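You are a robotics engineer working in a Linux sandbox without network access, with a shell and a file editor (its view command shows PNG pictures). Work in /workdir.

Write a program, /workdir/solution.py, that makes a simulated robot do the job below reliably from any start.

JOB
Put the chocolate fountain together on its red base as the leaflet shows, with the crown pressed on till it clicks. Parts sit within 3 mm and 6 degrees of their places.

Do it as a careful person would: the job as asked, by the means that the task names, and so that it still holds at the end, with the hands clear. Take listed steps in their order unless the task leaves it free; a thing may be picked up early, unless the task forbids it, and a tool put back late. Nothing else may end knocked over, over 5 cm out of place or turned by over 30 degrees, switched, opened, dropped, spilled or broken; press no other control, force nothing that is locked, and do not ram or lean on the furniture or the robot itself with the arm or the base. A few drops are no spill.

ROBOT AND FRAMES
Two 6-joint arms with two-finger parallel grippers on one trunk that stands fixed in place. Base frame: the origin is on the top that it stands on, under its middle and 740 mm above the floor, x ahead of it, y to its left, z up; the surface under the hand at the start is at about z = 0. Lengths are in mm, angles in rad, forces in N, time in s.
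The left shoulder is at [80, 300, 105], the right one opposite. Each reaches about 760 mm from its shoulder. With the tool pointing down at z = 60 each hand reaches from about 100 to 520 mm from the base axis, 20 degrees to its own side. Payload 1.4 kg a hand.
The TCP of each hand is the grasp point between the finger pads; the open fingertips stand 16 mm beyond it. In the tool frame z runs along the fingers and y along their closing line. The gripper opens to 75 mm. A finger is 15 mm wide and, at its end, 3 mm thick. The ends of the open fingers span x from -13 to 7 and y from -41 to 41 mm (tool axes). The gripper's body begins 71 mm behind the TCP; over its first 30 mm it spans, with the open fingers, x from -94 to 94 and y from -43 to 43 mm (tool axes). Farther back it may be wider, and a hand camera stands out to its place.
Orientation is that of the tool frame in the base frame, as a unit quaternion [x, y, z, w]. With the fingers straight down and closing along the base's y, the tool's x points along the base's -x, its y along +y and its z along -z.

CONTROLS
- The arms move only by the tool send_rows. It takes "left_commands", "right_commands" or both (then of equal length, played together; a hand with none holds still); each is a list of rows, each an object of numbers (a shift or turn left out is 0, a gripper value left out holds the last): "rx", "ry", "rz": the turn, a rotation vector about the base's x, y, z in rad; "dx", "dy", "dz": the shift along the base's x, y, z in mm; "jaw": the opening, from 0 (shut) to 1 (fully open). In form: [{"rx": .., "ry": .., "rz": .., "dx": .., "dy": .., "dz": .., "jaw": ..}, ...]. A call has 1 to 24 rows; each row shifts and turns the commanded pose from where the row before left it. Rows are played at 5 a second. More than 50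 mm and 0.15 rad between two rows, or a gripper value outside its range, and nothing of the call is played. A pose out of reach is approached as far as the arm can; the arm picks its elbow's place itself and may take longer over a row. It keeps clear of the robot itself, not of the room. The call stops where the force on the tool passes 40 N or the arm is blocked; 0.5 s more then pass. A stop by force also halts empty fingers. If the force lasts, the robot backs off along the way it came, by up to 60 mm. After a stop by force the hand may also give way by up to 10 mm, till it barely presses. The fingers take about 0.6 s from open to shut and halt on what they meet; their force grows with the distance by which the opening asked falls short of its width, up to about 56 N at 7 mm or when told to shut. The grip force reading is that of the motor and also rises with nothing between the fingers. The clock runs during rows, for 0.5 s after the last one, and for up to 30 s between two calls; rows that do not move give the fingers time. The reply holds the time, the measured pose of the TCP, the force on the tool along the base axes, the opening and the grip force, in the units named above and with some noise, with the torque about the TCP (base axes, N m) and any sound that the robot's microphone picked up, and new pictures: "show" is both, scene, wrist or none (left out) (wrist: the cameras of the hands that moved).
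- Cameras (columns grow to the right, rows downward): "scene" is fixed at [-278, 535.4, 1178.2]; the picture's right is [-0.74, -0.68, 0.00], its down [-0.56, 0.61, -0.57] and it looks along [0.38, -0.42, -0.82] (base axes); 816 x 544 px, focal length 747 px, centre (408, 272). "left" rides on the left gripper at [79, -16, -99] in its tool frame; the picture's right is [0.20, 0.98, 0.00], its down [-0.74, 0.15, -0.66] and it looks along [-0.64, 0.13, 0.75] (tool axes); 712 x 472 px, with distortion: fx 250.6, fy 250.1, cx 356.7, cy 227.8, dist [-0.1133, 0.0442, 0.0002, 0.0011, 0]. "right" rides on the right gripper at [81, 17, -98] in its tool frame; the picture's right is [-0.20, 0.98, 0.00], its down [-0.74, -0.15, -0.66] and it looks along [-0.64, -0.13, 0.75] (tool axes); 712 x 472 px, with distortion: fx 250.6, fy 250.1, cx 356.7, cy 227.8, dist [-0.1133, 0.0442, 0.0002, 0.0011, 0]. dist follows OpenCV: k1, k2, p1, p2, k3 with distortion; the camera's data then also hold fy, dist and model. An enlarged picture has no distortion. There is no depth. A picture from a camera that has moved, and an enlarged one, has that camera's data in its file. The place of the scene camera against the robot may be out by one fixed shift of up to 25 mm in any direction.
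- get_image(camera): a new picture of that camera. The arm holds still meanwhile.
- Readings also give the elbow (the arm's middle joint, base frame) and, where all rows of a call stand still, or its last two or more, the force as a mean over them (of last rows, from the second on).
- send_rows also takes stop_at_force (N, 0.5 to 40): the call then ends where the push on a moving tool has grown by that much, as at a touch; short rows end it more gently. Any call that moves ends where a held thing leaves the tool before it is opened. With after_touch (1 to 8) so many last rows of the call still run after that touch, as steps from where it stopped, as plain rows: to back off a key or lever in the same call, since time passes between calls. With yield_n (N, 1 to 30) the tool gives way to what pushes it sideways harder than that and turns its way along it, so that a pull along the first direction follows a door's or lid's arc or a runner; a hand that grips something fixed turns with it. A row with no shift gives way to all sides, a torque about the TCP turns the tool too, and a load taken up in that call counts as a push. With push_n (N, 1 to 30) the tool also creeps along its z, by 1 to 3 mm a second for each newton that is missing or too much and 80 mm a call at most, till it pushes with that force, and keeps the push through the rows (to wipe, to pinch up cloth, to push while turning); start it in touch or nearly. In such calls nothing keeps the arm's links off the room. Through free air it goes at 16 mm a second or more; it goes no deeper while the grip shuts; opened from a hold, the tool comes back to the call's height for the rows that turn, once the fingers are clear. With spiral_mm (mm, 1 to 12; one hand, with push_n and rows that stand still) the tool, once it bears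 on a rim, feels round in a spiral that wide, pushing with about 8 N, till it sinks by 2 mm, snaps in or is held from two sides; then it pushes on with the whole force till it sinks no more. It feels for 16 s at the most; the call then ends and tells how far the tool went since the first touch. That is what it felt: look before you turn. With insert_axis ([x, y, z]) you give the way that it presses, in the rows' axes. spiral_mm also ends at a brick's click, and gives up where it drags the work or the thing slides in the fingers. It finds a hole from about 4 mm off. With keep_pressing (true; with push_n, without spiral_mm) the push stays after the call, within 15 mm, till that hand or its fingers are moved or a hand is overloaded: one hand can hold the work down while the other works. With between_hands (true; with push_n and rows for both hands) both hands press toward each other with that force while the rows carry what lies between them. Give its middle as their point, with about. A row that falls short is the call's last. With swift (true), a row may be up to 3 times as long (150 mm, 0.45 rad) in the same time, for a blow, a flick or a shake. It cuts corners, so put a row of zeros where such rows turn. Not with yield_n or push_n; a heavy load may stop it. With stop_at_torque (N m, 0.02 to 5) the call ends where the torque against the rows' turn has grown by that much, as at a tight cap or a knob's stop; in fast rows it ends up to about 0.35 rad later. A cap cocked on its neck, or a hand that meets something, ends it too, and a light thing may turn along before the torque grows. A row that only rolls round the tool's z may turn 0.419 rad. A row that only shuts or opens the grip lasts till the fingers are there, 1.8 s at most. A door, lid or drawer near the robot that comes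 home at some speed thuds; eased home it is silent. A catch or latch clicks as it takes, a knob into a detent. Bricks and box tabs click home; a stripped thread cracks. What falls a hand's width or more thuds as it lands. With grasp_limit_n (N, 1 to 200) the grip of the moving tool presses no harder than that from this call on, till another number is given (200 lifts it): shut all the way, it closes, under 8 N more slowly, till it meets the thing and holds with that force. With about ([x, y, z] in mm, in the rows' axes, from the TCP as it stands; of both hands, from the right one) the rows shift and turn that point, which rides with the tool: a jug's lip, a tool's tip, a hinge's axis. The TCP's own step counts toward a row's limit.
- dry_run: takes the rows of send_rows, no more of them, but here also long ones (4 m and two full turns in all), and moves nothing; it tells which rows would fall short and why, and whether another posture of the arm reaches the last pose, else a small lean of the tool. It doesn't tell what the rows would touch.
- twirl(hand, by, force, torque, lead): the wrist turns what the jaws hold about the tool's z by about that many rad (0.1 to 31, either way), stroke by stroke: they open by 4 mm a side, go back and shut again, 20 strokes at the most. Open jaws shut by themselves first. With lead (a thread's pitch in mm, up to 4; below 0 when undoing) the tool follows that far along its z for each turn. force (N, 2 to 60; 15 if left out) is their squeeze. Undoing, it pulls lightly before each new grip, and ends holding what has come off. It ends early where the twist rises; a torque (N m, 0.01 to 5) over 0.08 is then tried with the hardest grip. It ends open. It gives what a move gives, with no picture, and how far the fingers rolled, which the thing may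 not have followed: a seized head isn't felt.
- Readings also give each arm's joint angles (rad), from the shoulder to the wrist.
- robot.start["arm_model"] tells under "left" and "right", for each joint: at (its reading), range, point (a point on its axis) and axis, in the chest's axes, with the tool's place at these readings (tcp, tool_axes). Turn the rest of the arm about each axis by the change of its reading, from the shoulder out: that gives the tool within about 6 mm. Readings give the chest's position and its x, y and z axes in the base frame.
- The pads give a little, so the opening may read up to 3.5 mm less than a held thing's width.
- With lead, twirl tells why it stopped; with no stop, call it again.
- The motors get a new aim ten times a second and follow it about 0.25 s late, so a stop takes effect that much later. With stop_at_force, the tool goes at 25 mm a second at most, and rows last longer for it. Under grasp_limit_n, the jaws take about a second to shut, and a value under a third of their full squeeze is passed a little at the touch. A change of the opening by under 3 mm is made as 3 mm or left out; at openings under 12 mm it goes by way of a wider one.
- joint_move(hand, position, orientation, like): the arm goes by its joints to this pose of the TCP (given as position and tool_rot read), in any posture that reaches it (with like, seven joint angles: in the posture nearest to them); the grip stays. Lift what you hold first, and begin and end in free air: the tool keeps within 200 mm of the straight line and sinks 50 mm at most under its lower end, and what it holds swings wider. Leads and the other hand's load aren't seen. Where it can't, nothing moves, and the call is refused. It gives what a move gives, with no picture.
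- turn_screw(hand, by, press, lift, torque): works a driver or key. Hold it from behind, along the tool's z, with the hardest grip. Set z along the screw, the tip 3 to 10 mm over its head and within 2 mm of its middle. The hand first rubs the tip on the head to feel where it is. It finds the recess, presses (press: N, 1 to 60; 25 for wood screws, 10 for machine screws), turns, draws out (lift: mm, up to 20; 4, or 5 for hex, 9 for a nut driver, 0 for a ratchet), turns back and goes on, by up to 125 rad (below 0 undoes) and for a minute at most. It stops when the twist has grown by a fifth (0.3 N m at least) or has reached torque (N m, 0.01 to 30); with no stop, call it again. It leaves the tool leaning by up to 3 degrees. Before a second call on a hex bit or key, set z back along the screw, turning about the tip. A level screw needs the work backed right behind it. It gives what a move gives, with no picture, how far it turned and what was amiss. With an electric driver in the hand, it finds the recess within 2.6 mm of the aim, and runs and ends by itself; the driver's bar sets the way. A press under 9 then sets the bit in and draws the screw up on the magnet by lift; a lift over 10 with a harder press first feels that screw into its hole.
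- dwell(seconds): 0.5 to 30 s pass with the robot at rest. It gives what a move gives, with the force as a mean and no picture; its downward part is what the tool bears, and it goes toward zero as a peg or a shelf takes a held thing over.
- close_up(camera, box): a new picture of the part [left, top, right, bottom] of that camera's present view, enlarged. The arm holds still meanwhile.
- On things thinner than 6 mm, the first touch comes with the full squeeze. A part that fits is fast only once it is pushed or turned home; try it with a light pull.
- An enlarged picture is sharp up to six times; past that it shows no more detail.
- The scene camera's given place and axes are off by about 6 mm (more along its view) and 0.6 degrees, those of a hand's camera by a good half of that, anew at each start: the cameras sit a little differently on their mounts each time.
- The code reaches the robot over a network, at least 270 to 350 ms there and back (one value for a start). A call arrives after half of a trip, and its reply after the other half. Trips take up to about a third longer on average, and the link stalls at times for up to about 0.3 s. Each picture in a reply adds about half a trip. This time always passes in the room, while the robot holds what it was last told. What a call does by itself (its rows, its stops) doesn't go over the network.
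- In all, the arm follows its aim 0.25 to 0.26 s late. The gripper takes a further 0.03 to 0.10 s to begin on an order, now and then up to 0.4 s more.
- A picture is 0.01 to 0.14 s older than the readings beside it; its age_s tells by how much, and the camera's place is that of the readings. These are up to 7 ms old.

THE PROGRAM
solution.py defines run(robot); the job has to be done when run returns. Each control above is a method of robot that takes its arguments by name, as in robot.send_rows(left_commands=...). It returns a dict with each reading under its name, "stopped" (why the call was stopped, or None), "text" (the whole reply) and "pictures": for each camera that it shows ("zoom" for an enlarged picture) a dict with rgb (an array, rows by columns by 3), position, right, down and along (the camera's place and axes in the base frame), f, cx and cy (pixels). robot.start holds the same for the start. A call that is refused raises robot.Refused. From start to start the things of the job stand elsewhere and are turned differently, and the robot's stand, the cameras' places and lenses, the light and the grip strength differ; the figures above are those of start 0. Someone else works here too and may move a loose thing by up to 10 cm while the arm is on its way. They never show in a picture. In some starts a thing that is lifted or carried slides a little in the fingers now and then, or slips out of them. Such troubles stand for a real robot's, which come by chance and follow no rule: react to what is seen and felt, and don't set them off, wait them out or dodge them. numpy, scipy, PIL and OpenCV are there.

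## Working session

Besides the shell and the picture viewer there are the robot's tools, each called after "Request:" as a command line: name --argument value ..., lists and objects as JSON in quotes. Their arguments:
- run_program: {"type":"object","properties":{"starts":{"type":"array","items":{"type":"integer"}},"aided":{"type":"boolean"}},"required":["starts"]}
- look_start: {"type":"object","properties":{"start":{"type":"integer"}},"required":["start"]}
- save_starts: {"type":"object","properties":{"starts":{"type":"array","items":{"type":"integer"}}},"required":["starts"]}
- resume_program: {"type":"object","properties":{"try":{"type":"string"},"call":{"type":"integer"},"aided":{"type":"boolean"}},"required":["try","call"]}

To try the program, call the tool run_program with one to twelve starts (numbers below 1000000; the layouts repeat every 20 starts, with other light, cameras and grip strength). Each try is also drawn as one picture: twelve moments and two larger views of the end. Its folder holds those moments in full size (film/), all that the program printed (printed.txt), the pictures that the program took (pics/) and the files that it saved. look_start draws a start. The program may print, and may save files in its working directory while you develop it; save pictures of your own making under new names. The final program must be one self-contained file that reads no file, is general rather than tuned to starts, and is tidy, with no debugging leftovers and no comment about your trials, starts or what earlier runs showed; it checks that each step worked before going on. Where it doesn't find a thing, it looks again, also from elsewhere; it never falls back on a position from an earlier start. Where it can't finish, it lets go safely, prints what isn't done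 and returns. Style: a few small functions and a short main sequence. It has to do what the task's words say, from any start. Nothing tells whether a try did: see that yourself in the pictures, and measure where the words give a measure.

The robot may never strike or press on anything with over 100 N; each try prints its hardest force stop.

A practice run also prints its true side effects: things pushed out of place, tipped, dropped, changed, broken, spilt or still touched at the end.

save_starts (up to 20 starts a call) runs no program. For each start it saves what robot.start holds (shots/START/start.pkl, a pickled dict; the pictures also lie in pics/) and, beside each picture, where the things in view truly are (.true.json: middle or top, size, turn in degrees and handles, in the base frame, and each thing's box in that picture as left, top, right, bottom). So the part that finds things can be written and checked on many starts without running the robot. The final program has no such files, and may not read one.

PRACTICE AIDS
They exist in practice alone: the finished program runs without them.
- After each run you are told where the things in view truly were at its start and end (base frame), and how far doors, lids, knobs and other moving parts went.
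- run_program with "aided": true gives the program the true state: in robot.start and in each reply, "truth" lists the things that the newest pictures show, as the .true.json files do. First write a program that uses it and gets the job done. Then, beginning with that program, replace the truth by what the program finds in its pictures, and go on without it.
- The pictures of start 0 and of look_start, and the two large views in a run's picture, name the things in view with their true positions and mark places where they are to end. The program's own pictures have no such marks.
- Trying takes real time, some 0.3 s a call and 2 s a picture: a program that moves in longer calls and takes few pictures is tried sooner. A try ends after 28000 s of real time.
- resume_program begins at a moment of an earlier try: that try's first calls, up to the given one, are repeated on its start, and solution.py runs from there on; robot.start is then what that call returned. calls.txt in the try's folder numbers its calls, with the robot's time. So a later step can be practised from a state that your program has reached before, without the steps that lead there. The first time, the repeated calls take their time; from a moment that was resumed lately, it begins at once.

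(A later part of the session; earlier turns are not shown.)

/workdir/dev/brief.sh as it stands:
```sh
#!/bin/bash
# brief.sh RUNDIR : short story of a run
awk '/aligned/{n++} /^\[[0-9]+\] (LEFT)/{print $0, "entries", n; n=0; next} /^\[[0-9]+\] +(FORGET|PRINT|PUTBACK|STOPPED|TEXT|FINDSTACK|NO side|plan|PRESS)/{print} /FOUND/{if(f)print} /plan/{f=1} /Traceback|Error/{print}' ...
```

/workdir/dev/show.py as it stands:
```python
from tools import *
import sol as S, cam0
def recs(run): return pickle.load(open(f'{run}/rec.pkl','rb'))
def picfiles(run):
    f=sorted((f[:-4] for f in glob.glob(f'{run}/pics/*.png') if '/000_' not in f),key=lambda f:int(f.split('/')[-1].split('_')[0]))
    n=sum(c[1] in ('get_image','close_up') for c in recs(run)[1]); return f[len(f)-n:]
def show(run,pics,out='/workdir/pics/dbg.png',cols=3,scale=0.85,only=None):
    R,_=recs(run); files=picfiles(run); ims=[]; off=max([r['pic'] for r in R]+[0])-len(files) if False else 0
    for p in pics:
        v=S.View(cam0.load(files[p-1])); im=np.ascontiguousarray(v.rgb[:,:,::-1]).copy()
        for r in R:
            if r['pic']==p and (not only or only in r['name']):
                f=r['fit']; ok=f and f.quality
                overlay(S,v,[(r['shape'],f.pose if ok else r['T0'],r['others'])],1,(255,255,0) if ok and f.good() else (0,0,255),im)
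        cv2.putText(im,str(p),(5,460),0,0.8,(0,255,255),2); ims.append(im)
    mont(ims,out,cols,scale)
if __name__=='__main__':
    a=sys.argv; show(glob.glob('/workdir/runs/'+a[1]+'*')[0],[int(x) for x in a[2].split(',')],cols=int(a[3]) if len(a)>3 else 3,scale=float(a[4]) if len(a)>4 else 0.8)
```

Request:
run_program --starts '[800,801,803,804,805,806,808,809,810,811,812,814]' --aided true

```text
start 800: the program ran to its end; ended at 1179 s after 808 calls; force stops 0; side effects: none; picture: runs/027_start800/film.png
truly, at the start (base frame, mm): red fountain base middle [290.0, -50.0, 54.0], turned -90.0 degrees; steel fountain basin middle [303.0, 179.0, 24.0], turned 179.0 degrees; white spiral auger middle [375.0, -290.0, 88.0], turned 180.0 degrees; cream fountain tower middle [375.0, -213.0, 100.0], turned -180.0 degrees; large steel tier middle [260.0, -403.0, 22.0], turned -180.0 degrees; red spacer sleeve middle [375.0, -365.0, 20.0], turned -180.0 degrees; middle steel tier middle [258.0, -250.0, 22.0], turned -180.0 degrees; red spacer sleeve middle [375.0, -438.0, 20.0], turned 180.0 degrees; small steel tier middle [360.0, 338.0, 22.0], turned 179.0 degrees; cream fountain crown middle [245.0, 340.0, 20.0], turned 179.0 degrees; brown tower tray middle [300.0, -325.0, 12.0], turned -180.0 degrees; brown basin tray middle [304.0, 239.0, 7.0], turned 179.0 degrees; fountain leaflet middle [565.0, 46.0, 133.0], turned -88.0 degrees
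truly, at the end (base frame, mm): red fountain base middle [290.0, -50.0, 54.0], turned -90.0 degrees; steel fountain basin middle [290.0, -51.0, 89.0], turned 149.0 degrees; cream fountain tower middle [290.0, -51.0, 169.0], turned 179.0 degrees; large steel tier middle [290.0, -52.0, 138.0], turned -156.0 degrees; middle steel tier middle [291.0, -51.0, 184.0], turned -107.0 degrees; red spacer sleeve middle [290.0, -51.0, 216.0], turned -110.0 degrees; small steel tier middle [291.0, -51.0, 230.0], turned 86.0 degrees; cream fountain crown middle [290.0, -51.0, 264.0], turned 155.0 degrees; brown tower tray middle [300.0, -325.0, 12.0], turned 180.0 degrees; brown basin tray middle [304.0, 239.0, 7.0], turned 179.0 degrees
[722] the crown is not where it was
[808] The fountain is put together.
real 1568 cpu 101 pics 166

start 801: the program ran to its end; ended at 1177 s after 796 calls; force stops 0; side effects: none; picture: runs/027_start801/film.png
truly, at the start (base frame, mm): red fountain base middle [290.0, -50.0, 54.0], turned -90.0 degrees; steel fountain basin middle [308.0, 178.0, 24.0], turned 178.0 degrees; white spiral auger middle [375.0, -290.0, 88.0], turned 180.0 degrees; cream fountain tower middle [375.0, -213.0, 100.0], turned -180.0 degrees; large steel tier middle [260.0, -403.0, 22.0], turned -180.0 degrees; red spacer sleeve middle [375.0, -365.0, 20.0], turned -180.0 degrees; middle steel tier middle [258.0, -250.0, 22.0], turned -180.0 degrees; red spacer sleeve middle [375.0, -438.0, 20.0], turned 180.0 degrees; small steel tier middle [368.0, 336.0, 22.0], turned 178.0 degrees; cream fountain crown middle [253.0, 339.0, 20.0], turned 178.0 degrees; brown tower tray middle [300.0, -325.0, 12.0], turned -180.0 degrees; brown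 basin tray middle [310.0, 238.0, 7.0], turned 178.0 degrees; fountain leaflet middle [565.0, -101.0, 133.0], turned -94.0 degrees
truly, at the end (base frame, mm): red fountain base middle [290.0, -50.0, 54.0], turned -90.0 degrees; steel fountain basin middle [289.0, -50.0, 89.0], turned 146.0 degrees; cream fountain tower middle [288.0, -49.0, 169.0], turned -179.0 degrees; large steel tier middle [290.0, -49.0, 138.0], turned -89.0 degrees; middle steel tier middle [289.0, -50.0, 184.0], turned -107.0 degrees; small steel tier middle [288.0, -50.0, 230.0], turned 84.0 degrees; cream fountain crown middle [288.0, -49.0, 264.0], turned 82.0 degrees; brown tower tray middle [300.0, -325.0, 12.0], turned 180.0 degrees; brown basin tray middle [310.0, 238.0, 7.0], turned 178.0 degrees
[796] The fountain is put together.
real 1668 cpu 98 pics 158

start 803: the program ran to its end; ended at 1295 s after 850 calls; force stops 0; side effects: none; picture: runs/027_start803/film.png
truly, at the start (base frame, mm): red fountain base middle [290.0, -50.0, 54.0], turned -90.0 degrees; steel fountain basin middle [310.0, 210.0, 24.0], turned 179.0 degrees; white spiral auger middle [375.0, -290.0, 88.0], turned 180.0 degrees; cream fountain tower middle [375.0, -213.0, 100.0], turned -180.0 degrees; large steel tier middle [260.0, -403.0, 22.0], turned -180.0 degrees; red spacer sleeve middle [375.0, -365.0, 20.0], turned -180.0 degrees; middle steel tier middle [258.0, -250.0, 22.0], turned -180.0 degrees; red spacer sleeve middle [375.0, -438.0, 20.0], turned 180.0 degrees; small steel tier middle [369.0, 369.0, 22.0], turned 179.0 degrees; cream fountain crown middle [254.0, 371.0, 20.0], turned 179.0 degrees; brown basin tray middle [312.0, 270.0, 7.0], turned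 179.0 degrees; brown tower tray middle [300.0, -325.0, 12.0], turned -180.0 degrees; fountain leaflet middle [586.0, -37.0, 133.0], turned -88.0 degrees
truly, at the end (base frame, mm): red fountain base middle [290.0, -50.0, 54.0], turned -90.0 degrees; steel fountain basin middle [290.0, -51.0, 89.0], turned 163.0 degrees; cream fountain tower middle [290.0, -50.0, 169.0], turned -177.0 degrees; large steel tier middle [291.0, -50.0, 138.0], turned -141.0 degrees; middle steel tier middle [291.0, -50.0, 184.0], turned -163.0 degrees; small steel tier middle [290.0, -50.0, 230.0], turned 88.0 degrees; cream fountain crown middle [290.0, -50.0, 264.0], turned 59.0 degrees; brown tower tray middle [301.0, -325.0, 12.0], turned 180.0 degrees; brown basin tray middle [312.0, 270.0, 7.0], turned 179.0 degrees
[311] the large tier slipped out of the fingers
[514] the middle tier slipped out of the fingers
[850] The fountain is put together.
real 1720 cpu 107 pics 176

start 804: the program ran to its end; ended at 1178 s after 747 calls; force stops 0; side effects: none; picture: runs/027_start804/film.png
truly, at the start (base frame, mm): red fountain base middle [290.0, -50.0, 54.0], turned -90.0 degrees; steel fountain basin middle [329.0, 193.0, 24.0], turned -173.0 degrees; white spiral auger middle [375.0, -290.0, 88.0], turned 180.0 degrees; cream fountain tower middle [375.0, -213.0, 100.0], turned -180.0 degrees; large steel tier middle [260.0, -403.0, 22.0], turned -180.0 degrees; red spacer sleeve middle [375.0, -365.0, 20.0], turned -180.0 degrees; middle steel tier middle [258.0, -250.0, 22.0], turned -180.0 degrees; red spacer sleeve middle [375.0, -438.0, 20.0], turned 180.0 degrees; small steel tier middle [364.0, 359.0, 22.0], turned -173.0 degrees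; cream fountain crown middle [249.0, 345.0, 20.0], turned -173.0 degrees; brown basin tray middle [322.0, 253.0, 7.0], turned -173.0 degrees; brown tower tray middle [300.0, -325.0, 12.0], turned -180.0 degrees; fountain leaflet middle [586.0, -42.0, 133.0], turned -93.0 degrees
truly, at the end (base frame, mm): steel fountain basin middle [290.0, -50.0, 89.0], turned 153.0 degrees; cream fountain tower middle [290.0, -51.0, 169.0], turned -178.0 degrees; large steel tier middle [290.0, -51.0, 138.0], turned -157.0 degrees; middle steel tier middle [290.0, -51.0, 184.0], turned 177.0 degrees; small steel tier middle [290.0, -50.0, 230.0], turned 93.0 degrees; cream fountain crown middle [290.0, -51.0, 264.0], turned 90.0 degrees; brown tower tray middle [300.0, -325.0, 12.0], turned 180.0 degrees; brown basin tray middle [322.0, 253.0, 7.0], turned -173.0 degrees
[747] The fountain is put together.
real 1578 cpu 96 pics 159

start 805: the program ran to its end; ended at 1126 s after 760 calls; force stops 0; side effects: none; picture: runs/027_start805/film.png
truly, at the start (base frame, mm): red fountain base middle [290.0, 150.0, 54.0], turned -90.0 degrees; steel fountain basin middle [300.0, 365.0, 24.0], turned 180.0 degrees; white spiral auger middle [375.0, -90.0, 88.0], turned 180.0 degrees; cream fountain tower middle [375.0, -13.0, 100.0], turned -180.0 degrees; large steel tier middle [260.0, -203.0, 22.0], turned -180.0 degrees; red spacer sleeve middle [375.0, -165.0, 20.0], turned -180.0 degrees; middle steel tier middle [258.0, -50.0, 22.0], turned -180.0 degrees; red spacer sleeve middle [375.0, -238.0, 20.0], turned 180.0 degrees; small steel tier middle [355.0, 525.0, 22.0], turned -180.0 degrees; cream fountain crown middle [240.0, 525.0,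 20.0], turned 180.0 degrees; brown basin tray middle [300.0, 425.0, 7.0], turned -180.0 degrees; fountain leaflet middle [558.0, 132.0, 133.0], turned -90.0 degrees; brown tower tray middle [300.0, -125.0, 12.0], turned -180.0 degrees; folded red t-shirt middle [492.0, -306.0, -215.0], turned -91.0 degrees
truly, at the end (base frame, mm): red fountain base middle [290.0, 150.0, 54.0], turned -90.0 degrees; steel fountain basin middle [290.0, 151.0, 89.0], turned -177.0 degrees; cream fountain tower middle [289.0, 151.0, 169.0], turned 172.0 degrees; large steel tier middle [289.0, 150.0, 138.0], turned -173.0 degrees; middle steel tier middle [290.0, 151.0, 184.0], turned -163.0 degrees; small steel tier middle [289.0, 150.0, 230.0], turned 109.0 degrees; cream fountain crown middle [289.0, 151.0, 264.0], turned 96.0 degrees; brown basin tray middle [300.0, 425.0, 7.0], turned 180.0 degrees; brown tower tray middle [300.0, -125.0, 12.0], turned -180.0 degrees
[760] The fountain is put together.
real 1439 cpu 93 pics 158

start 806: the program ran to its end; ended at 1150 s after 782 calls; force stops 0; side effects: none; picture: runs/027_start806/film.png
truly, at the start (base frame, mm): red fountain base middle [290.0, -50.0, 54.0], turned -90.0 degrees; steel fountain basin middle [307.0, 195.0, 24.0], turned 179.0 degrees; white spiral auger middle [375.0, -290.0, 88.0], turned 180.0 degrees; cream fountain tower middle [375.0, -213.0, 100.0], turned -180.0 degrees; large steel tier middle [260.0, -403.0, 22.0], turned -180.0 degrees; red spacer sleeve middle [375.0, -365.0, 20.0], turned -180.0 degrees; middle steel tier middle [258.0, -250.0, 22.0], turned -180.0 degrees; red spacer sleeve middle [375.0, -438.0, 20.0], turned 180.0 degrees; small steel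 tier middle [365.0, 354.0, 22.0], turned 179.0 degrees; cream fountain crown middle [250.0, 356.0, 20.0], turned 179.0 degrees; brown basin tray middle [308.0, 255.0, 7.0], turned 179.0 degrees; brown tower tray middle [300.0, -325.0, 12.0], turned -180.0 degrees; fountain leaflet middle [569.0, 29.0, 133.0], turned -95.0 degrees
truly, at the end (base frame, mm): red fountain base middle [290.0, -50.0, 54.0], turned -90.0 degrees; steel fountain basin middle [291.0, -50.0, 89.0], turned 135.0 degrees; white spiral auger middle [290.0, -50.0, 173.0], turned -164.0 degrees; cream fountain tower middle [291.0, -50.0, 169.0], turned -178.0 degrees; large steel tier middle [292.0, -50.0, 138.0], turned -154.0 degrees; middle steel tier middle [292.0, -50.0, 184.0], turned -107.0 degrees; small steel tier middle [292.0, -50.0, 230.0], turned 82.0 degrees; cream fountain crown middle [291.0, -50.0, 264.0], turned 69.0 degrees; brown tower tray middle [301.0, -325.0, 12.0], turned 180.0 degrees; brown basin tray middle [308.0, 255.0, 7.0], turned 179.0 degrees
[782] The fountain is put together.
real 1601 cpu 95 pics 157

start 808: the program ran to its end; ended at 1170 s after 757 calls; force stops 0; side effects: none; picture: runs/027_start808/film.png
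truly, at the start (base frame, mm): red fountain base middle [290.0, 100.0, 54.0], turned -90.0 degrees; steel fountain basin middle [318.0, 333.0, 24.0], turned -176.0 degrees; white spiral auger middle [375.0, -140.0, 88.0], turned 180.0 degrees; cream fountain tower middle [375.0, -63.0, 100.0], turned -180.0 degrees; large steel tier middle [260.0, -253.0, 22.0], turned -180.0 degrees; red spacer sleeve middle [375.0, -215.0, 20.0], turned -180.0 degrees; middle steel tier middle [258.0, -100.0, 22.0], turned -180.0 degrees; red spacer sleeve middle [375.0, -288.0, 20.0], turned 180.0 degrees; small steel tier middle [362.0, 496.0, 22.0], turned -176.0 degrees; cream fountain crown middle [248.0, 489.0, 20.0], turned -176.0 degrees; brown basin tray middle [314.0, 393.0, 7.0], turned -176.0 degrees; brown tower tray middle [300.0, -175.0, 12.0], turned -180.0 degrees; fountain leaflet middle [563.0, 124.0, 133.0], turned -91.0 degrees
truly, at the end (base frame, mm): red fountain base middle [290.0, 100.0, 54.0], turned -90.0 degrees; steel fountain basin middle [290.0, 100.0, 89.0], turned 130.0 degrees; cream fountain tower middle [289.0, 101.0, 169.0], turned -167.0 degrees; large steel tier middle [289.0, 100.0, 138.0], turned -170.0 degrees; middle steel tier middle [289.0, 102.0, 184.0], turned -165.0 degrees; small steel tier middle [289.0, 100.0, 230.0], turned 95.0 degrees; cream fountain crown middle [289.0, 101.0, 264.0], turned 98.0 degrees; brown basin tray middle [314.0, 393.0, 7.0], turned -176.0 degrees; brown tower tray middle [300.0, -175.0, 12.0], turned 180.0 degrees
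[757] The fountain is put together.
real 1617 cpu 96 pics 165

start 809: the program ran to its end; ended at 1191 s after 754 calls; force stops 0; side effects: none; picture: runs/027_start809/film.png
truly, at the start (base frame, mm): red fountain base middle [290.0, -50.0, 54.0], turned -90.0 degrees; steel fountain basin middle [304.0, 180.0, 24.0], turned 179.0 degrees; white spiral auger middle [375.0, -290.0, 88.0], turned 180.0 degrees; cream fountain tower middle [375.0, -213.0, 100.0], turned -180.0 degrees; large steel tier middle [260.0, -403.0, 22.0], turned -180.0 degrees; red spacer sleeve middle [375.0, -365.0, 20.0], turned -180.0 degrees; middle steel tier middle [258.0, -250.0, 22.0], turned -180.0 degrees; red spacer sleeve middle [375.0, -438.0, 20.0], turned 180.0 degrees; small steel tier middle [361.0, 339.0, 22.0], turned 179.0 degrees; cream fountain crown middle [246.0, 341.0, 20.0], turned 179.0 degrees; brown basin tray middle [304.0, 240.0, 7.0], turned 179.0 degrees; brown tower tray middle [300.0, -325.0, 12.0], turned -180.0 degrees; fountain leaflet middle [594.0, -19.0, 133.0], turned -90.0 degrees
truly, at the end (base frame, mm): red fountain base middle [290.0, -50.0, 54.0], turned -90.0 degrees; steel fountain basin middle [290.0, -50.0, 89.0], turned 128.0 degrees; cream fountain tower middle [291.0, -50.0, 169.0], turned -177.0 degrees; large steel tier middle [291.0, -50.0, 138.0], turned -152.0 degrees; middle steel tier middle [290.0, -49.0, 184.0], turned 174.0 degrees; small steel tier middle [291.0, -50.0, 230.0], turned 83.0 degrees; cream fountain crown middle [291.0, -50.0, 264.0], turned 69.0 degrees; brown tower tray middle [300.0, -325.0, 12.0], turned 180.0 degrees; brown basin tray middle [304.0, 240.0, 7.0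], turned 179.0 degrees
[754] The fountain is put together.
real 1548 cpu 99 pics 161

start 810: the program ran to its end; ended at 1191 s after 791 calls; force stops 0; side effects: none; picture: runs/027_start810/film.png
truly, at the start (base frame, mm): red fountain base middle [290.0, -50.0, 54.0], turned -90.0 degrees; steel fountain basin middle [312.0, 222.0, 24.0], turned 180.0 degrees; white spiral auger middle [375.0, -290.0, 88.0], turned 180.0 degrees; cream fountain tower middle [375.0, -213.0, 100.0], turned -180.0 degrees; large steel tier middle [260.0, -403.0, 22.0], turned -180.0 degrees; red spacer sleeve middle [375.0, -365.0, 20.0], turned -180.0 degrees; middle steel tier middle [258.0, -250.0, 22.0], turned -180.0 degrees; red spacer sleeve middle [375.0, -438.0, 20.0], turned 180.0 degrees; small steel tier middle [369.0, 381.0, 22.0], turned 180.0 degrees; cream fountain crown middle [254.0, 382.0, 20.0], turned 180.0 degrees; brown basin tray middle [313.0, 282.0, 7.0], turned 180.0 degrees; brown tower tray middle [300.0, -325.0, 12.0], turned -180.0 degrees; fountain leaflet middle [569.0, 17.0, 133.0], turned -86.0 degrees
truly, at the end (base frame, mm): red fountain base middle [290.0, -50.0, 54.0], turned -90.0 degrees; steel fountain basin middle [290.0, -51.0, 89.0], turned 120.0 degrees; cream fountain tower middle [291.0, -51.0, 169.0], turned -179.0 degrees; large steel tier middle [291.0, -51.0, 138.0], turned -156.0 degrees; middle steel tier middle [291.0, -51.0, 184.0], turned -108.0 degrees; small steel tier middle [291.0, -52.0, 230.0], turned 88.0 degrees; cream fountain crown middle [291.0, -51.0, 264.0], turned 59.0 degrees; brown tower tray middle [300.0, -325.0, 12.0], turned 180.0 degrees; brown basin tray middle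 [313.0, 282.0, 7.0], turned 180.0 degrees
[791] The fountain is put together.
real 1575 cpu 100 pics 164

start 811: the program ran to its end; ended at 969 s after 561 calls; force stops 0; side effects: none; picture: runs/027_start811/film.png
truly, at the start (base frame, mm): red fountain base middle [290.0, -50.0, 54.0], turned -90.0 degrees; steel fountain basin middle [300.0, 165.0, 24.0], turned 180.0 degrees; white spiral auger middle [375.0, -290.0, 88.0], turned 180.0 degrees; cream fountain tower middle [375.0, -213.0, 100.0], turned -180.0 degrees; large steel tier middle [260.0, -403.0, 22.0], turned -180.0 degrees; red spacer sleeve middle [375.0, -365.0, 20.0], turned -180.0 degrees; middle steel tier middle [258.0, -250.0, 22.0], turned -180.0 degrees; red spacer sleeve middle [375.0, -438.0, 20.0], turned 180.0 degrees; small steel tier middle [355.0, 325.0, 22.0], turned -180.0 degrees; cream fountain crown middle [240.0, 325.0, 20.0], turned 180.0 degrees; brown tower tray middle [300.0, -325.0, 12.0], turned -180.0 degrees; brown basin tray middle [300.0, 225.0, 7.0], turned -180.0 degrees; fountain leaflet middle [583.0, -56.0, 133.0], turned -95.0 degrees
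truly, at the end (base frame, mm): red fountain base middle [290.0, -50.0, 54.0], turned -90.0 degrees; steel fountain basin middle [279.0, 121.0, 29.0], turned 176.0 degrees; white spiral auger middle [375.0, -290.0, 88.0], turned 180.0 degrees; cream fountain tower middle [375.0, -213.0, 100.0], turned -180.0 degrees; large steel tier middle [260.0, -403.0, 22.0], turned -180.0 degrees; red spacer sleeve middle [375.0, -365.0, 20.0], turned -180.0 degrees; middle steel tier middle [258.0, -250.0, 22.0], turned -180.0 degrees; red spacer sleeve middle [375.0, -438.0, 20.0], turned 180.0 degrees; small steel tier middle [355.0, 325.0, 22.0], turned -180.0 degrees; brown tower tray middle [300.0, -325.0, 12.0], turned -180.0 degrees; brown basin tray middle [300.0, 225.0, 7.0], turned -180.0 degrees
[69] the basin slipped out of the fingers
[164] the basin is not to be found
[260] the basin is not to be found
[359] the basin is not to be found
[459] the basin is not to be found
[559] the basin is not to be found
[561] Not in place: basin, auger, tower, large tier, first sleeve, middle tier, second sleeve, small tier, crown
real 866 cpu 120 pics 140

start 812: the program ran to its end; ended at 1146 s after 762 calls; force stops 0; side effects: none; picture: runs/027_start812/film.png
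truly, at the start (base frame, mm): red fountain base middle [290.0, -50.0, 54.0], turned -90.0 degrees; steel fountain basin middle [312.0, 190.0, 24.0], turned -178.0 degrees; white spiral auger middle [375.0, -290.0, 88.0], turned 180.0 degrees; cream fountain tower middle [375.0, -213.0, 100.0], turned -180.0 degrees; large steel tier middle [260.0, -403.0, 22.0], turned -180.0 degrees; red spacer sleeve middle [375.0, -365.0, 20.0], turned -180.0 degrees; middle steel tier middle [258.0, -250.0, 22.0], turned -180.0 degrees; red spacer sleeve middle [375.0, -438.0, 20.0], turned 180.0 degrees; small steel tier middle [362.0, 351.0, 22.0], turned -178.0 degrees; cream fountain crown middle [247.0, 348.0, 20.0], turned -178.0 degrees; brown basin tray middle [310.0, 250.0, 7.0], turned -178.0 degrees; brown tower tray middle [300.0, -325.0, 12.0], turned -180.0 degrees; fountain leaflet middle [566.0, -90.0, 133.0], turned -95.0 degrees
truly, at the end (base frame, mm): red fountain base middle [290.0, -50.0, 54.0], turned -90.0 degrees; steel fountain basin middle [290.0, -50.0, 89.0], turned 160.0 degrees; cream fountain tower middle [291.0, -50.0, 169.0], turned -178.0 degrees; large steel tier middle [291.0, -50.0, 138.0], turned -155.0 degrees; middle steel tier middle [291.0, -50.0, 184.0], turned 175.0 degrees; small steel tier middle [290.0, -51.0, 230.0], turned 86.0 degrees; cream fountain crown middle [291.0, -50.0, 264.0], turned 73.0 degrees; brown tower tray middle [300.0, -325.0, 12.0], turned 180.0 degrees; brown basin tray middle [310.0, 250.0, 7.0], turned -178.0 degrees
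[762] The fountain is put together.
real 1561 cpu 96 pics 157

start 814: the program ran to its end; ended at 1111 s after 751 calls; force stops 0; side effects: none; picture: runs/027_start814/film.png
truly, at the start (base frame, mm): red fountain base middle [290.0, -50.0, 54.0], turned -90.0 degrees; steel fountain basin middle [300.0, 165.0, 24.0], turned 180.0 degrees; white spiral auger middle [375.0, -290.0, 88.0], turned 180.0 degrees; cream fountain tower middle [375.0, -213.0, 100.0], turned -180.0 degrees; large steel tier middle [260.0, -403.0, 22.0], turned -180.0 degrees; red spacer sleeve middle [375.0, -365.0, 20.0], turned -180.0 degrees; middle steel tier middle [258.0, -250.0, 22.0], turned -180.0 degrees; red spacer sleeve middle [375.0, -438.0, 20.0], turned 180.0 degrees; small steel tier middle [355.0, 325.0, 22.0], turned -180.0 degrees; cream fountain crown middle [240.0, 325.0, 20.0], turned 180.0 degrees; brown tower tray middle [300.0, -325.0, 12.0], turned -180.0 degrees; brown basin tray middle [300.0, 225.0, 7.0], turned -180.0 degrees; fountain leaflet middle [562.0, -58.0, 133.0], turned -90.0 degrees
truly, at the end (base frame, mm): red fountain base middle [290.0, -50.0, 54.0], turned -90.0 degrees; steel fountain basin middle [290.0, -49.0, 89.0], turned 153.0 degrees; cream fountain tower middle [289.0, -49.0, 169.0], turned -178.0 degrees; large steel tier middle [289.0, -49.0, 138.0], turned -154.0 degrees; middle steel tier middle [289.0, -49.0, 184.0], turned -106.0 degrees; small steel tier middle [289.0, -50.0, 230.0], turned 90.0 degrees; cream fountain crown middle [289.0, -49.0, 264.0], turned 77.0 degrees; brown tower tray middle [300.0, -325.0, 12.0], turned 180.0 degrees; brown basin tray middle [300.0, 225.0, 7.0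], turned -180.0 degrees
[751] The fountain is put together.
real 1528 cpu 99 pics 160
```

```bash
cd /workdir/dev; ./brief.sh ../runs/027_start811 170 | head -20; sed -n '/TAKE basin/,/\[84\]/p' ../runs/027_start811/log.txt | cut -c1-200 | head -40; python3 - <<'E'
import pickle
from show import *
R,C=recs('/workdir/runs/027_start811')
for c in C[55:80]:
    t=[x for x in c[3].get('truth') or [] if 'basin' in x['name'] and 'tray' not in x['name']]
    print(c[0],c[1],c[3].get('time'),c[3].get('left_position'),c[3].get('left_opening'),c[3].get('heard'),c[3].get('stopped'),[(x['centre'],x['tilt']) for x in t])
print([x for x in C[-1][3].get('truth') or [] if 'basin' in x['name']])
E
```

```text
[40] plan basin left [ 42.  -40.5 -57.8] [289.5 164.6   5.1]
[68] STOPPED stopped in row 8 (left hand): the held thing left the tool; the commanded pose is now the measured one
[68] TEXT stopped in row 8 (left hand): the held thing left the tool; the commanded pose is now the measured one
[69] PRINT the basin slipped out of the fingers
[71] FORGET basin [246.   99.  177.7]
[71] LEFT basin lost entries 
[164] PRINT the basin is not to be found
[260] PRINT the basin is not to be found
[359] PRINT the basin is not to be found
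[459] PRINT the basin is not to be found
[559] PRINT the basin is not to be found
[561] PRINT Not in place: basin, auger, tower, large tier, first sleeve, middle tier, second sleeve, small tier, crown
[62] TAKE basin 32.5 [12.8 -0.3 18.4] [ 0.  -0.1]
[65]     fit p20 l basin* q0.75 n134 t0.23 s0 sh0.79 ok d [-0.1  0.3  0.4 -0.  -0.1 -0. ] sd [1.9 1.7 2.3] at [288.  163.6  42.8]
[65]     fit p20 l basin* q0.75 n134 t0.23 s0 sh0.79 ok d [-0.1  0.3  0.4 -0.  -0.1 -0. ] sd [2.2 1.9 5.9] at [288.  163.6  42.8]
[65]     fit p20 l base q0.40 n23 t0.33 s6 sh0.21 ok d [-2.9  3.1  0.6 -0.   0.3  0.1] sd [2.2 1.6 1.5] at [280.7 -46.5   0.5]
[65]     fit p20 l tower q0.34 n7 t1.00 s0 sh0.16 BAD d [-0.1  0.1  0.   0.  -0.   0. ] sd [3.2 2.4 1.2] at [ 366.9 -214.4    5.1]
[65]  HOLD 32.5 [12.6 -0.1 18. ] [288.2 162.6  42.8] [ 0.1 -0.2]
[68] STOPPED stopped in row 8 (left hand): the held thing left the tool; the commanded pose is now the measured one
[68] TEXT stopped in row 8 (left hand): the held thing left the tool; the commanded pose is now the measured one
[69] PRINT the basin slipped out of the fingers
[70]   jaws left (62,) -> 61.5 0.0
[71] FORGET basin [246.   99.  177.7]
[71] LEFT basin lost
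[71] MARK ('left', 'basin', 'left', -58, {})
[73]   travelled left [245. 300. 220.] miss [ 1.8 -2.7  0.9]
[75]     fit p21 l crown q0.52 n53 t0.79 s2 sh0.77 ok d [-2.3  2.2  2.1  0.2  0.1  0.2] sd [4.2 2.4 2.8] at [229.6 326.    7.2]
[75]     fit p21 l small tier q0.44 n43 t0.65 s1 sh1.00 ok d [ 1.3  0.7 -0.9 -0.  -0.   0.2] sd [1.8 1.1 2.6] at [348.  324.5   4. ]
[75]     fit p21 l base q0.43 n17 t0.46 s5 sh0.25 ok d [-0.2 -0.9 -4.8  0.2  0.2 -0.1] sd [2.1 2.7 2.7] at [281.4 -51.4  -4.9]
[75]     fit p21 l basin q0.39 n62 t0.85 s11 sh0.58 ok d [-11.2  11.8   9.6  -0.1  -0.    0.1] sd [ 9.9 10.   3.3] at [266.4 125.3  12.1]
[75]     fit p21 l basin q0.08 n15 t0.95 s2 sh1.00 BAD d [12.6 -0.9  0.9 -0.   0.   0. ] sd [10.2 10.5  3.6] at [509.6 -74.3   3.4]
[75]     fit p21 l basin q0.16 n26 t0.58 s2 sh0.90 BAD d [13.2 -4.3  1.   0.   0.  -0.2] sd [11.1 10.4  3.7] at [511.2 587.8   3.5]
[75]     fit p21 l basin q0.09 n18 t0.92 s0 sh1.00 BAD d [ 0.7 -0.6  1.1 -0.  -0.  -0. ] sd [10.2 10.4  3.5] at [500.2  34.1   3.6]
[76]     fit p22 l basin q0.23 n70 t0.80 s11 sh0.61 BAD d [-0.1  0.2 10.  -0.2 -0.1 -0. ] sd [10.   9.9  3.3] at [266.3 125.5  12.5]
[78]   travelled left [190.8 169.2 220. ] miss [ 0.6 -0.6  1.5]
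[80]     fit p23 l base q0.40 n44 t0.43 s9 sh0.70 ok d [ 4.6 -5.3  1.9 -0.2 -0.5 -0.3] sd [3.  2.9 2.7] at [282.  -57.3   1.8]
[80]     fit p23 l small tier q0.48 n45 t0.67 s2 sh1.00 ok d [-1.2  0.  -1.9 -0.1 -0.   0.2] sd [1.8 1.9 2.4] at [345.6 324.7   3. ]
[80]     fit p23 l crown q0.57 n12 t0.14 s1 sh0.17 ok d [ 0.1  0.1  1.   0.   0.  -0.1] sd [0.9 1.4 2.2] at [231.7 324.3   6.1]
[80]     fit p23 l basin q0.24 n68 t0.93 s3 sh1.00 BAD d [-9.3  2.5  4.8 -0.1 -0.1  0. ] sd [9.9 9.7 3.3] at [270.1 123.4   7.3]
[80]     fit p23 l basin q0.12 n22 t0.99 s0 sh1.00 BAD d [ 2.9 -0.5 -0.2 -0.   0.  -0. ] sd [10.5 10.   3.6] at [500.3 -76.8   2.3]
[82]   travelled left [240.2 426.2 290. ] miss [-0.5 -1.7 -2.5]
[84]   travelled right [ 245. -300.  220.] miss [-0.1 -1.2  0.1]
56 close_up None None None None None [([300.0, 165.0, 24.0], 0)]
57 send_rows 100.8 [296.3, 163.0, 36.8] 62.1 None None [([300.0, 165.0, 24.0], 0)]
58 send_rows 102.0 [295.5, 162.8, 36.4] 62.1 None None [([300.0, 165.0, 24.0], 0)]
59 send_rows 103.2 [295.2, 162.3, 37.5] 62.1 None None [([300.0, 165.0, 24.0], 0)]
60 send_rows 104.3 [292.4, 162.4, 35.4] 62.1 None None [([300.0, 165.0, 24.0], 0)]
61 send_rows 105.5 [294.1, 162.4, 36.2] 62.1 None None [([300.0, 165.0, 24.0], 0)]
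62 send_rows 107.5 [294.3, 162.9, 36.2] 32.5 None None [([300.0, 164.0, 24.0], 0)]
63 send_rows 110.7 [292.5, 162.2, 73.5] 32.5 None None [([297.0, 164.0, 61.0], 1)]
64 dwell 112.0 [292.6, 162.2, 73.5] 32.5 None None [([297.0, 164.0, 61.0], 1)]
65 close_up None None None None None [([298.0, 164.0, 61.0], 1)]
66 dry_run None None None None None [([298.0, 164.0, 61.0], 1)]
67 dry_run None None None None None [([298.0, 164.0, 61.0], 1)]
68 send_rows 115.9 [260.4, 79.7, 134.8] 0.0 None stopped in row 8 (left hand): the held thing left the tool; the commanded pose is now the measured one [([279.0, 121.0, 29.0], 5)]
69 dwell 117.7 [260.2, 80.3, 134.1] 0.0 None None [([279.0, 121.0, 29.0], 5)]
70 send_rows 119.7 [259.4, 81.1, 133.1] 61.5 None None [([279.0, 121.0, 29.0], 5)]
71 send_rows 122.9 [248.8, 96.3, 208.7] 61.5 None None [([279.0, 121.0, 29.0], 5)]
72 dry_run None None None None None [([279.0, 121.0, 29.0], 5)]
73 send_rows 127.3 [258.7, 298.9, 225.4] 61.5 None None [([279.0, 121.0, 29.0], 5)]
74 dwell 128.7 [258.1, 299.4, 225.2] 61.5 None None [([279.0, 121.0, 29.0], 5)]
75 get_image None None None None None [([279.0, 121.0, 29.0], 5)]
76 close_up None None None None None [([279.0, 121.0, 29.0], 5)]
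77 dry_run None None None None None [([279.0, 121.0, 29.0], 5)]
78 send_rows 134.4 [199.9, 161.3, 225.3] 61.5 None None [([279.0, 121.0, 29.0], 5)]
79 dwell 135.7 [200.0, 161.0, 225.1] 61.5 None None [([279.0, 121.0, 29.0], 5)]
80 get_image None None None None None [([279.0, 121.0, 29.0], 5)]
[{'name': 'steel fountain basin', 'centre': [279.0, 121.0, 29.0], 'size': [168.0, 168.0, 38.0], 'yaw': 176.0, 'tilt': 5, 'foot_top_z': [2.0, 55.0]}, {'name': 'brown basin tray', 'centre': [300.0, 225.0, 7.0], 'size': [240.0, 320.0, 14.0], 'yaw': -180.0, 'tilt': 0, 'foot_top_z': [0.0, 14.0]}]
```

View /workdir/runs/027_start811/film.png

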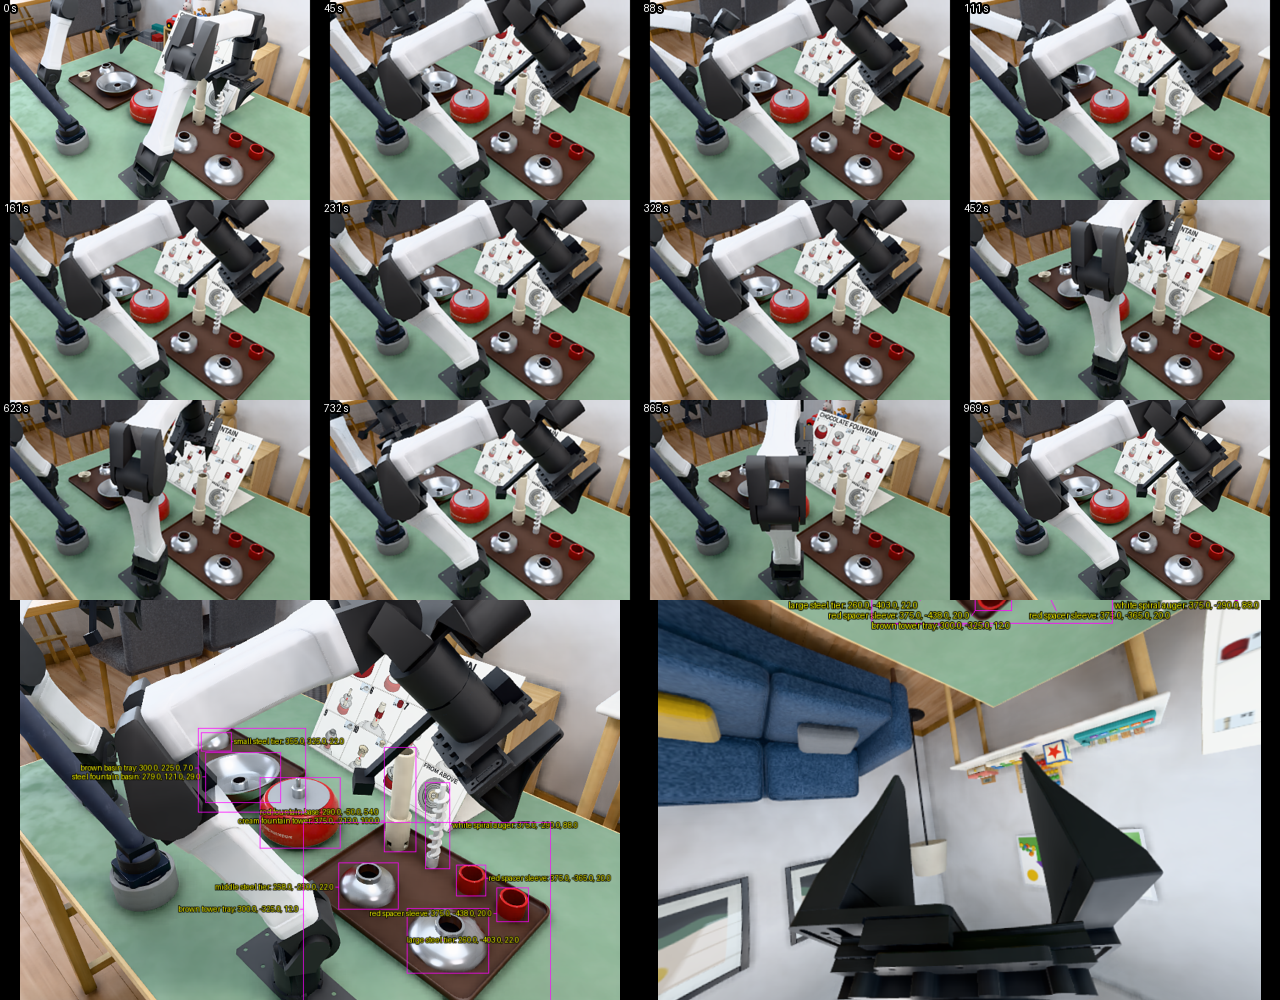

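```bash
cd /workdir; grep -H "slipped" runs/*/printed.txt | cut -c1-120; echo; for f in $(grep -l "slipped" runs/*/log.txt); do echo $f; grep -E "left the tool|FORGET|FOUND|LEFT.*lost" $f | awk '/left the tool/{s=1} s' | grep -v TEXT | head -8 | cut -c1-110; done
```

```text
runs/018_start316/printed.txt:[556] the small tier slipped out of the fingers
runs/019_start409/printed.txt:[428] the middle tier slipped out of the fingers
runs/019_start415/printed.txt:[52] the basin slipped out of the fingers
runs/020_start406/printed.txt:[284] the large tier slipped out of the fingers
runs/023_start600/printed.txt:[54] the basin slipped out of the fingers
runs/024_start607/printed.txt:[67] the basin slipped out of the fingers
runs/027_start803/printed.txt:[311] the large tier slipped out of the fingers
runs/027_start803/printed.txt:[514] the middle tier slipped out of the fingers
runs/027_start811/printed.txt:[69] the basin slipped out of the fingers

runs/018_start316/log.txt
[555] STOPPED stopped in row 6 (left hand): the held thing left the tool; the commanded pose is now the measur
[558] FORGET small tier [351.1 344.7 182.3]
[558] LEFT small tier lost
[562] FOUND small tier [372.5 357.7   4.3]
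runs/019_start409/log.txt
[427] STOPPED stopped in row 11 (right hand): the held thing left the tool; the commanded pose is now the meas
[430] FORGET middle tier [ 245.2 -194.6  244.7]
[430] LEFT middle tier lost
[444] FOUND middle tier [ 257.7 -225.5    4.2]
runs/019_start415/log.txt
[51] STOPPED stopped in row 8 (left hand): the held thing left the tool; the commanded pose is now the measure
[54] FORGET basin [273.1 303.3 105.2]
[54] LEFT basin lost
[58] FOUND basin [287.4 317.4   6.1]
runs/020_start406/log.txt
[283] STOPPED stopped in row 6 (right hand): the held thing left the tool; the commanded pose is now the measu
[286] FORGET large tier [ 245.  -421.9   98. ]
[286] LEFT large tier lost
[300] FOUND large tier [ 262.5 -411.4    5.1]
runs/023_start600/log.txt
[53] STOPPED stopped in row 12 (left hand): the held thing left the tool; the commanded pose is now the measur
[56] FORGET basin [291.9 184.5 119.9]
[56] LEFT basin lost
[60] FOUND basin [306.3 177.2   6.1]
runs/024_start607/log.txt
[66] STOPPED stopped in row 8 (left hand): the held thing left the tool; the commanded pose is now the measure
[69] FORGET basin [283.5 389.6 221.6]
[69] LEFT basin lost
[74] FOUND basin [302.2 395.1   5.5]
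runs/027_start803/log.txt
[310] STOPPED stopped in row 12 (right hand): the held thing left the tool; the commanded pose is now the meas
[313] FORGET large tier [ 225.8 -412.1  116.9]
[313] LEFT large tier lost
[330] FOUND large tier [ 248.6 -404.9    4.6]
[513] STOPPED stopped in row 5 (right hand): the held thing left the tool; the commanded pose is now the measu
[516] FORGET middle tier [ 231.2 -214.9  164.3]
[516] LEFT middle tier lost
[527] FOUND middle tier [ 244.6 -258.5    4. ]
runs/027_start811/log.txt
[68] STOPPED stopped in row 8 (left hand): the held thing left the tool; the commanded pose is now the measure
[71] FORGET basin [246.   99.  177.7]
[71] LEFT basin lost
```

```bash
cd /workdir/dev; python3 - <<'E'
from show import *
import glob
for run in ('027_start803',):
    R,C=recs('/workdir/runs/'+run)
    for i,c in enumerate(C):
        if 'left the tool' in str(c[3].get('stopped')):
            for d in C[i-3:i+3]:
                print(d[0],d[1],d[3].get('time'),d[3].get('right_position'),d[3].get('heard'),[(x['name'][:6],x['centre'],x['tilt']) for x in d[3].get('truth') or [] if 'tier' in x['name']])
            print()
E
python3 t_mark.py 027; python3 show.py 027_start811 21,22,23 3 0.8
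```

```text
307 close_up None None None [('large ', [261.0, -403.0, 22.0], 0), ('middle', [259.0, -250.0, 22.0], 0), ('small ', [369.0, 369.0, 22.0], 0)]
308 send_rows 466.6 [245.7, -418.9, 49.3] None [('large ', [261.0, -403.0, 22.0], 0), ('middle', [259.0, -250.0, 22.0], 0), ('small ', [369.0, 369.0, 22.0], 0)]
309 send_rows 468.4 [244.9, -418.8, 49.7] None [('large ', [260.0, -403.0, 22.0], 0), ('middle', [259.0, -250.0, 22.0], 0), ('small ', [369.0, 369.0, 22.0], 0)]
310 send_rows 472.2 [245.3, -419.0, 88.9] None [('large ', [261.0, -404.0, 22.0], 0), ('middle', [259.0, -250.0, 22.0], 0), ('small ', [369.0, 369.0, 22.0], 0)]
311 dwell 474.1 [245.3, -419.0, 89.0] None [('large ', [261.0, -404.0, 22.0], 0), ('middle', [259.0, -250.0, 22.0], 0), ('small ', [369.0, 369.0, 22.0], 0)]
312 send_rows 476.1 [245.4, -418.9, 89.1] None [('large ', [261.0, -404.0, 22.0], 0), ('middle', [259.0, -250.0, 22.0], 0), ('small ', [369.0, 369.0, 22.0], 0)]

510 dwell 776.0 [247.2, -230.9, 91.6] None [('large ', [291.0, -51.0, 138.0], 0), ('middle', [259.0, -246.0, 61.0], 0), ('small ', [369.0, 369.0, 22.0], 0)]
511 close_up None None None [('large ', [291.0, -51.0, 138.0], 0), ('middle', [259.0, -246.0, 61.0], 0), ('small ', [369.0, 369.0, 22.0], 0)]
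512 dry_run None None None [('large ', [291.0, -51.0, 138.0], 0), ('middle', [259.0, -246.0, 61.0], 0), ('small ', [369.0, 369.0, 22.0], 0)]
513 send_rows 779.2 [250.0, -211.1, 141.3] None [('large ', [291.0, -51.0, 138.0], 0), ('middle', [254.0, -258.0, 22.0], 0), ('small ', [369.0, 369.0, 22.0], 0)]
514 dwell 781.0 [249.7, -211.5, 141.1] None [('large ', [291.0, -51.0, 138.0], 0), ('middle', [254.0, -258.0, 22.0], 0), ('small ', [369.0, 369.0, 22.0], 0)]
515 send_rows 783.1 [249.4, -211.9, 140.7] None [('large ', [291.0, -51.0, 138.0], 0), ('middle', [254.0, -258.0, 22.0], 0), ('small ', [369.0, 369.0, 22.0], 0)]

027_start800 basin 1.0 auger 0.0 tower 1.0 large 2.0 sleeve1 1.4 middle 1.4 sleeve 1.0 small 1.4 crown 1.0
027_start801 basin 1.0 auger 0.0 tower 2.3 large 1.0 sleeve1 1.4 middle 1.0 sleeve 1.9 small 1.9 crown 2.3
027_start803 basin 0.9 auger 0.0 tower 0.0 large 0.9 sleeve1 1.4 middle 0.9 sleeve 0.9 small 0.0 crown 0.0
027_start804 basin 0.0 auger 0.0 tower 1.0 large 1.0 sleeve1 1.0 middle 1.0 sleeve 1.4 small 0.0 crown 1.0
027_start805 basin 1.0 auger 0.0 tower 1.4 large 1.0 sleeve1 0.0 middle 1.0 sleeve 1.0 small 1.0 crown 1.4
027_start806 basin 1.0 auger 0.0 tower 1.0 large 2.0 sleeve1 1.4 middle 2.0 sleeve 1.0 small 2.0 crown 1.0
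027_start808 basin 0.0 auger 0.0 tower 1.4 large 1.0 sleeve1 2.3 middle 2.2 sleeve 1.0 small 1.0 crown 1.4
027_start809 basin 0.0 auger 0.0 tower 0.9 large 0.9 sleeve1 1.4 middle 0.9 sleeve 0.9 small 0.9 crown 0.9
027_start810 basin 1.0 auger 0.0 tower 1.4 large 1.4 sleeve1 1.4 middle 1.4 sleeve 1.0 small 2.2 crown 1.4
027_start811 
027_start812 basin 0.0 auger 0.9 tower 0.9 large 0.9 sleeve1 0.9 middle 0.9 sleeve 1.4 small 0.9 crown 0.9
027_start814 basin 0.9 auger 0.0 tower 1.4 large 1.4 sleeve1 1.4 middle 1.4 sleeve 1.4 small 0.9 crown 1.4
basin         own    | threaded -0.1±0.5,+0.3±0.4 | near -0.2±0.5,+0.4±0.4 | sunk -0.0±0.4,+0.3±0.5 | centred +0.0±0.5,+0.3±0.6 | left +0.1±0.5,+0.4±0.5
auger         own    | threaded -0.5±0.4,-0.0±0.5 | near -0.4±0.3,+0.0±0.5 | sunk -0.0±0.3,-0.1±0.2 | centred -0.1±0.2,-0.1±0.2 | left +0.0±0.0,+0.0±0.0
tower         own    | threaded -1.1±0.6,-0.4±0.7 | near -1.1±0.6,-0.4±0.7 | sunk -0.8±0.7,-0.4±0.7 | centred -0.5±0.6,-0.3±0.8 | left -0.1±0.5,-0.1±0.7
large tier    own    | threaded -0.5±0.7,-0.5±0.9 | near -0.7±0.7,-1.1±0.7 | sunk -0.1±0.8,-0.8±0.7 | centred -0.3±0.7,-1.0±0.6 | left -0.3±0.7,-1.0±0.7
large tier    tower  | threaded -0.1±0.7,-0.2±0.6 | near -0.6±0.7,-0.7±0.6 | sunk -0.4±0.6,-0.5±0.5 | centred -0.4±0.6,-0.5±0.5 | left -0.3±0.6,-0.3±0.4
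first sleeve  own    | sunk +0.1±0.8,-0.6±0.9 | centred -0.4±0.7,-0.8±0.8 | left -0.2±0.8,-0.8±0.8
first sleeve  tower  | threaded -0.3±0.6,-0.3±0.5 | near -0.3±0.6,-0.3±0.5 | sunk -0.1±0.7,-0.3±0.5 | centred -0.2±0.8,-0.3±0.5 | left -0.2±0.8,-0.3±0.5
middle tier   own    | threaded -0.6±1.0,-0.9±1.0 | near -0.4±0.8,-0.8±1.1 | sunk +0.2±1.0,-0.9±1.1 | centred -0.2±0.9,-0.9±1.2 | left -0.1±0.9,-0.6±0.9
middle tier   tower  | threaded -0.4±0.7,-0.5±0.6 | near -0.3±0.5,-0.6±0.7 | sunk +0.0±0.9,-0.7±0.5 | centred -0.2±0.7,-0.6±0.6 | left -0.2±0.6,-0.5±0.5
second sleeve own    | threaded -0.9±0.8,-0.5±0.7 | near -0.7±0.9,-0.7±0.6 | sunk +0.6±0.9,-0.8±0.8 | centred -0.4±0.8,-0.6±0.6 | left -0.4±0.8,-0.7±0.5
second sleeve tower  | threaded -0.4±0.6,-0.6±0.4 | near -0.4±0.7,-0.4±0.4 | sunk +0.2±0.7,-0.7±0.6 | centred -0.2±0.7,-0.6±0.5 | left -0.2±0.5,-0.6±0.5
small tier    own    | threaded +0.4±0.6,+0.2±0.8 | near +0.6±0.7,-0.0±0.6 | sunk +0.7±0.7,-0.1±0.8 | centred +0.8±0.8,-0.1±0.8 | left +0.7±0.7,-0.1±0.8
small tier    tower  | threaded +0.7±0.4,+0.0±0.6 | near +0.7±0.5,-0.1±0.5 | sunk +0.7±0.5,-0.1±0.5 | centred +0.7±0.5,-0.1±0.5 | left +0.7±0.5,-0.1±0.5
crown         own    | threaded +0.4±0.8,+0.2±0.8 | near +0.4±0.8,+0.2±0.8 | sunk +3.2±0.9,-0.0±0.5 | centred -3.1±1.8,+0.2±0.7 | left -0.3±1.1,+0.0±0.6
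crown         tower  | threaded +0.5±0.5,-0.1±0.8 | near +0.5±0.5,-0.1±0.8 | sunk +1.9±0.8,+0.0±0.4 | centred -1.7±0.9,+0.1±0.8 | left -0.3±1.1,+0.0±0.6
```

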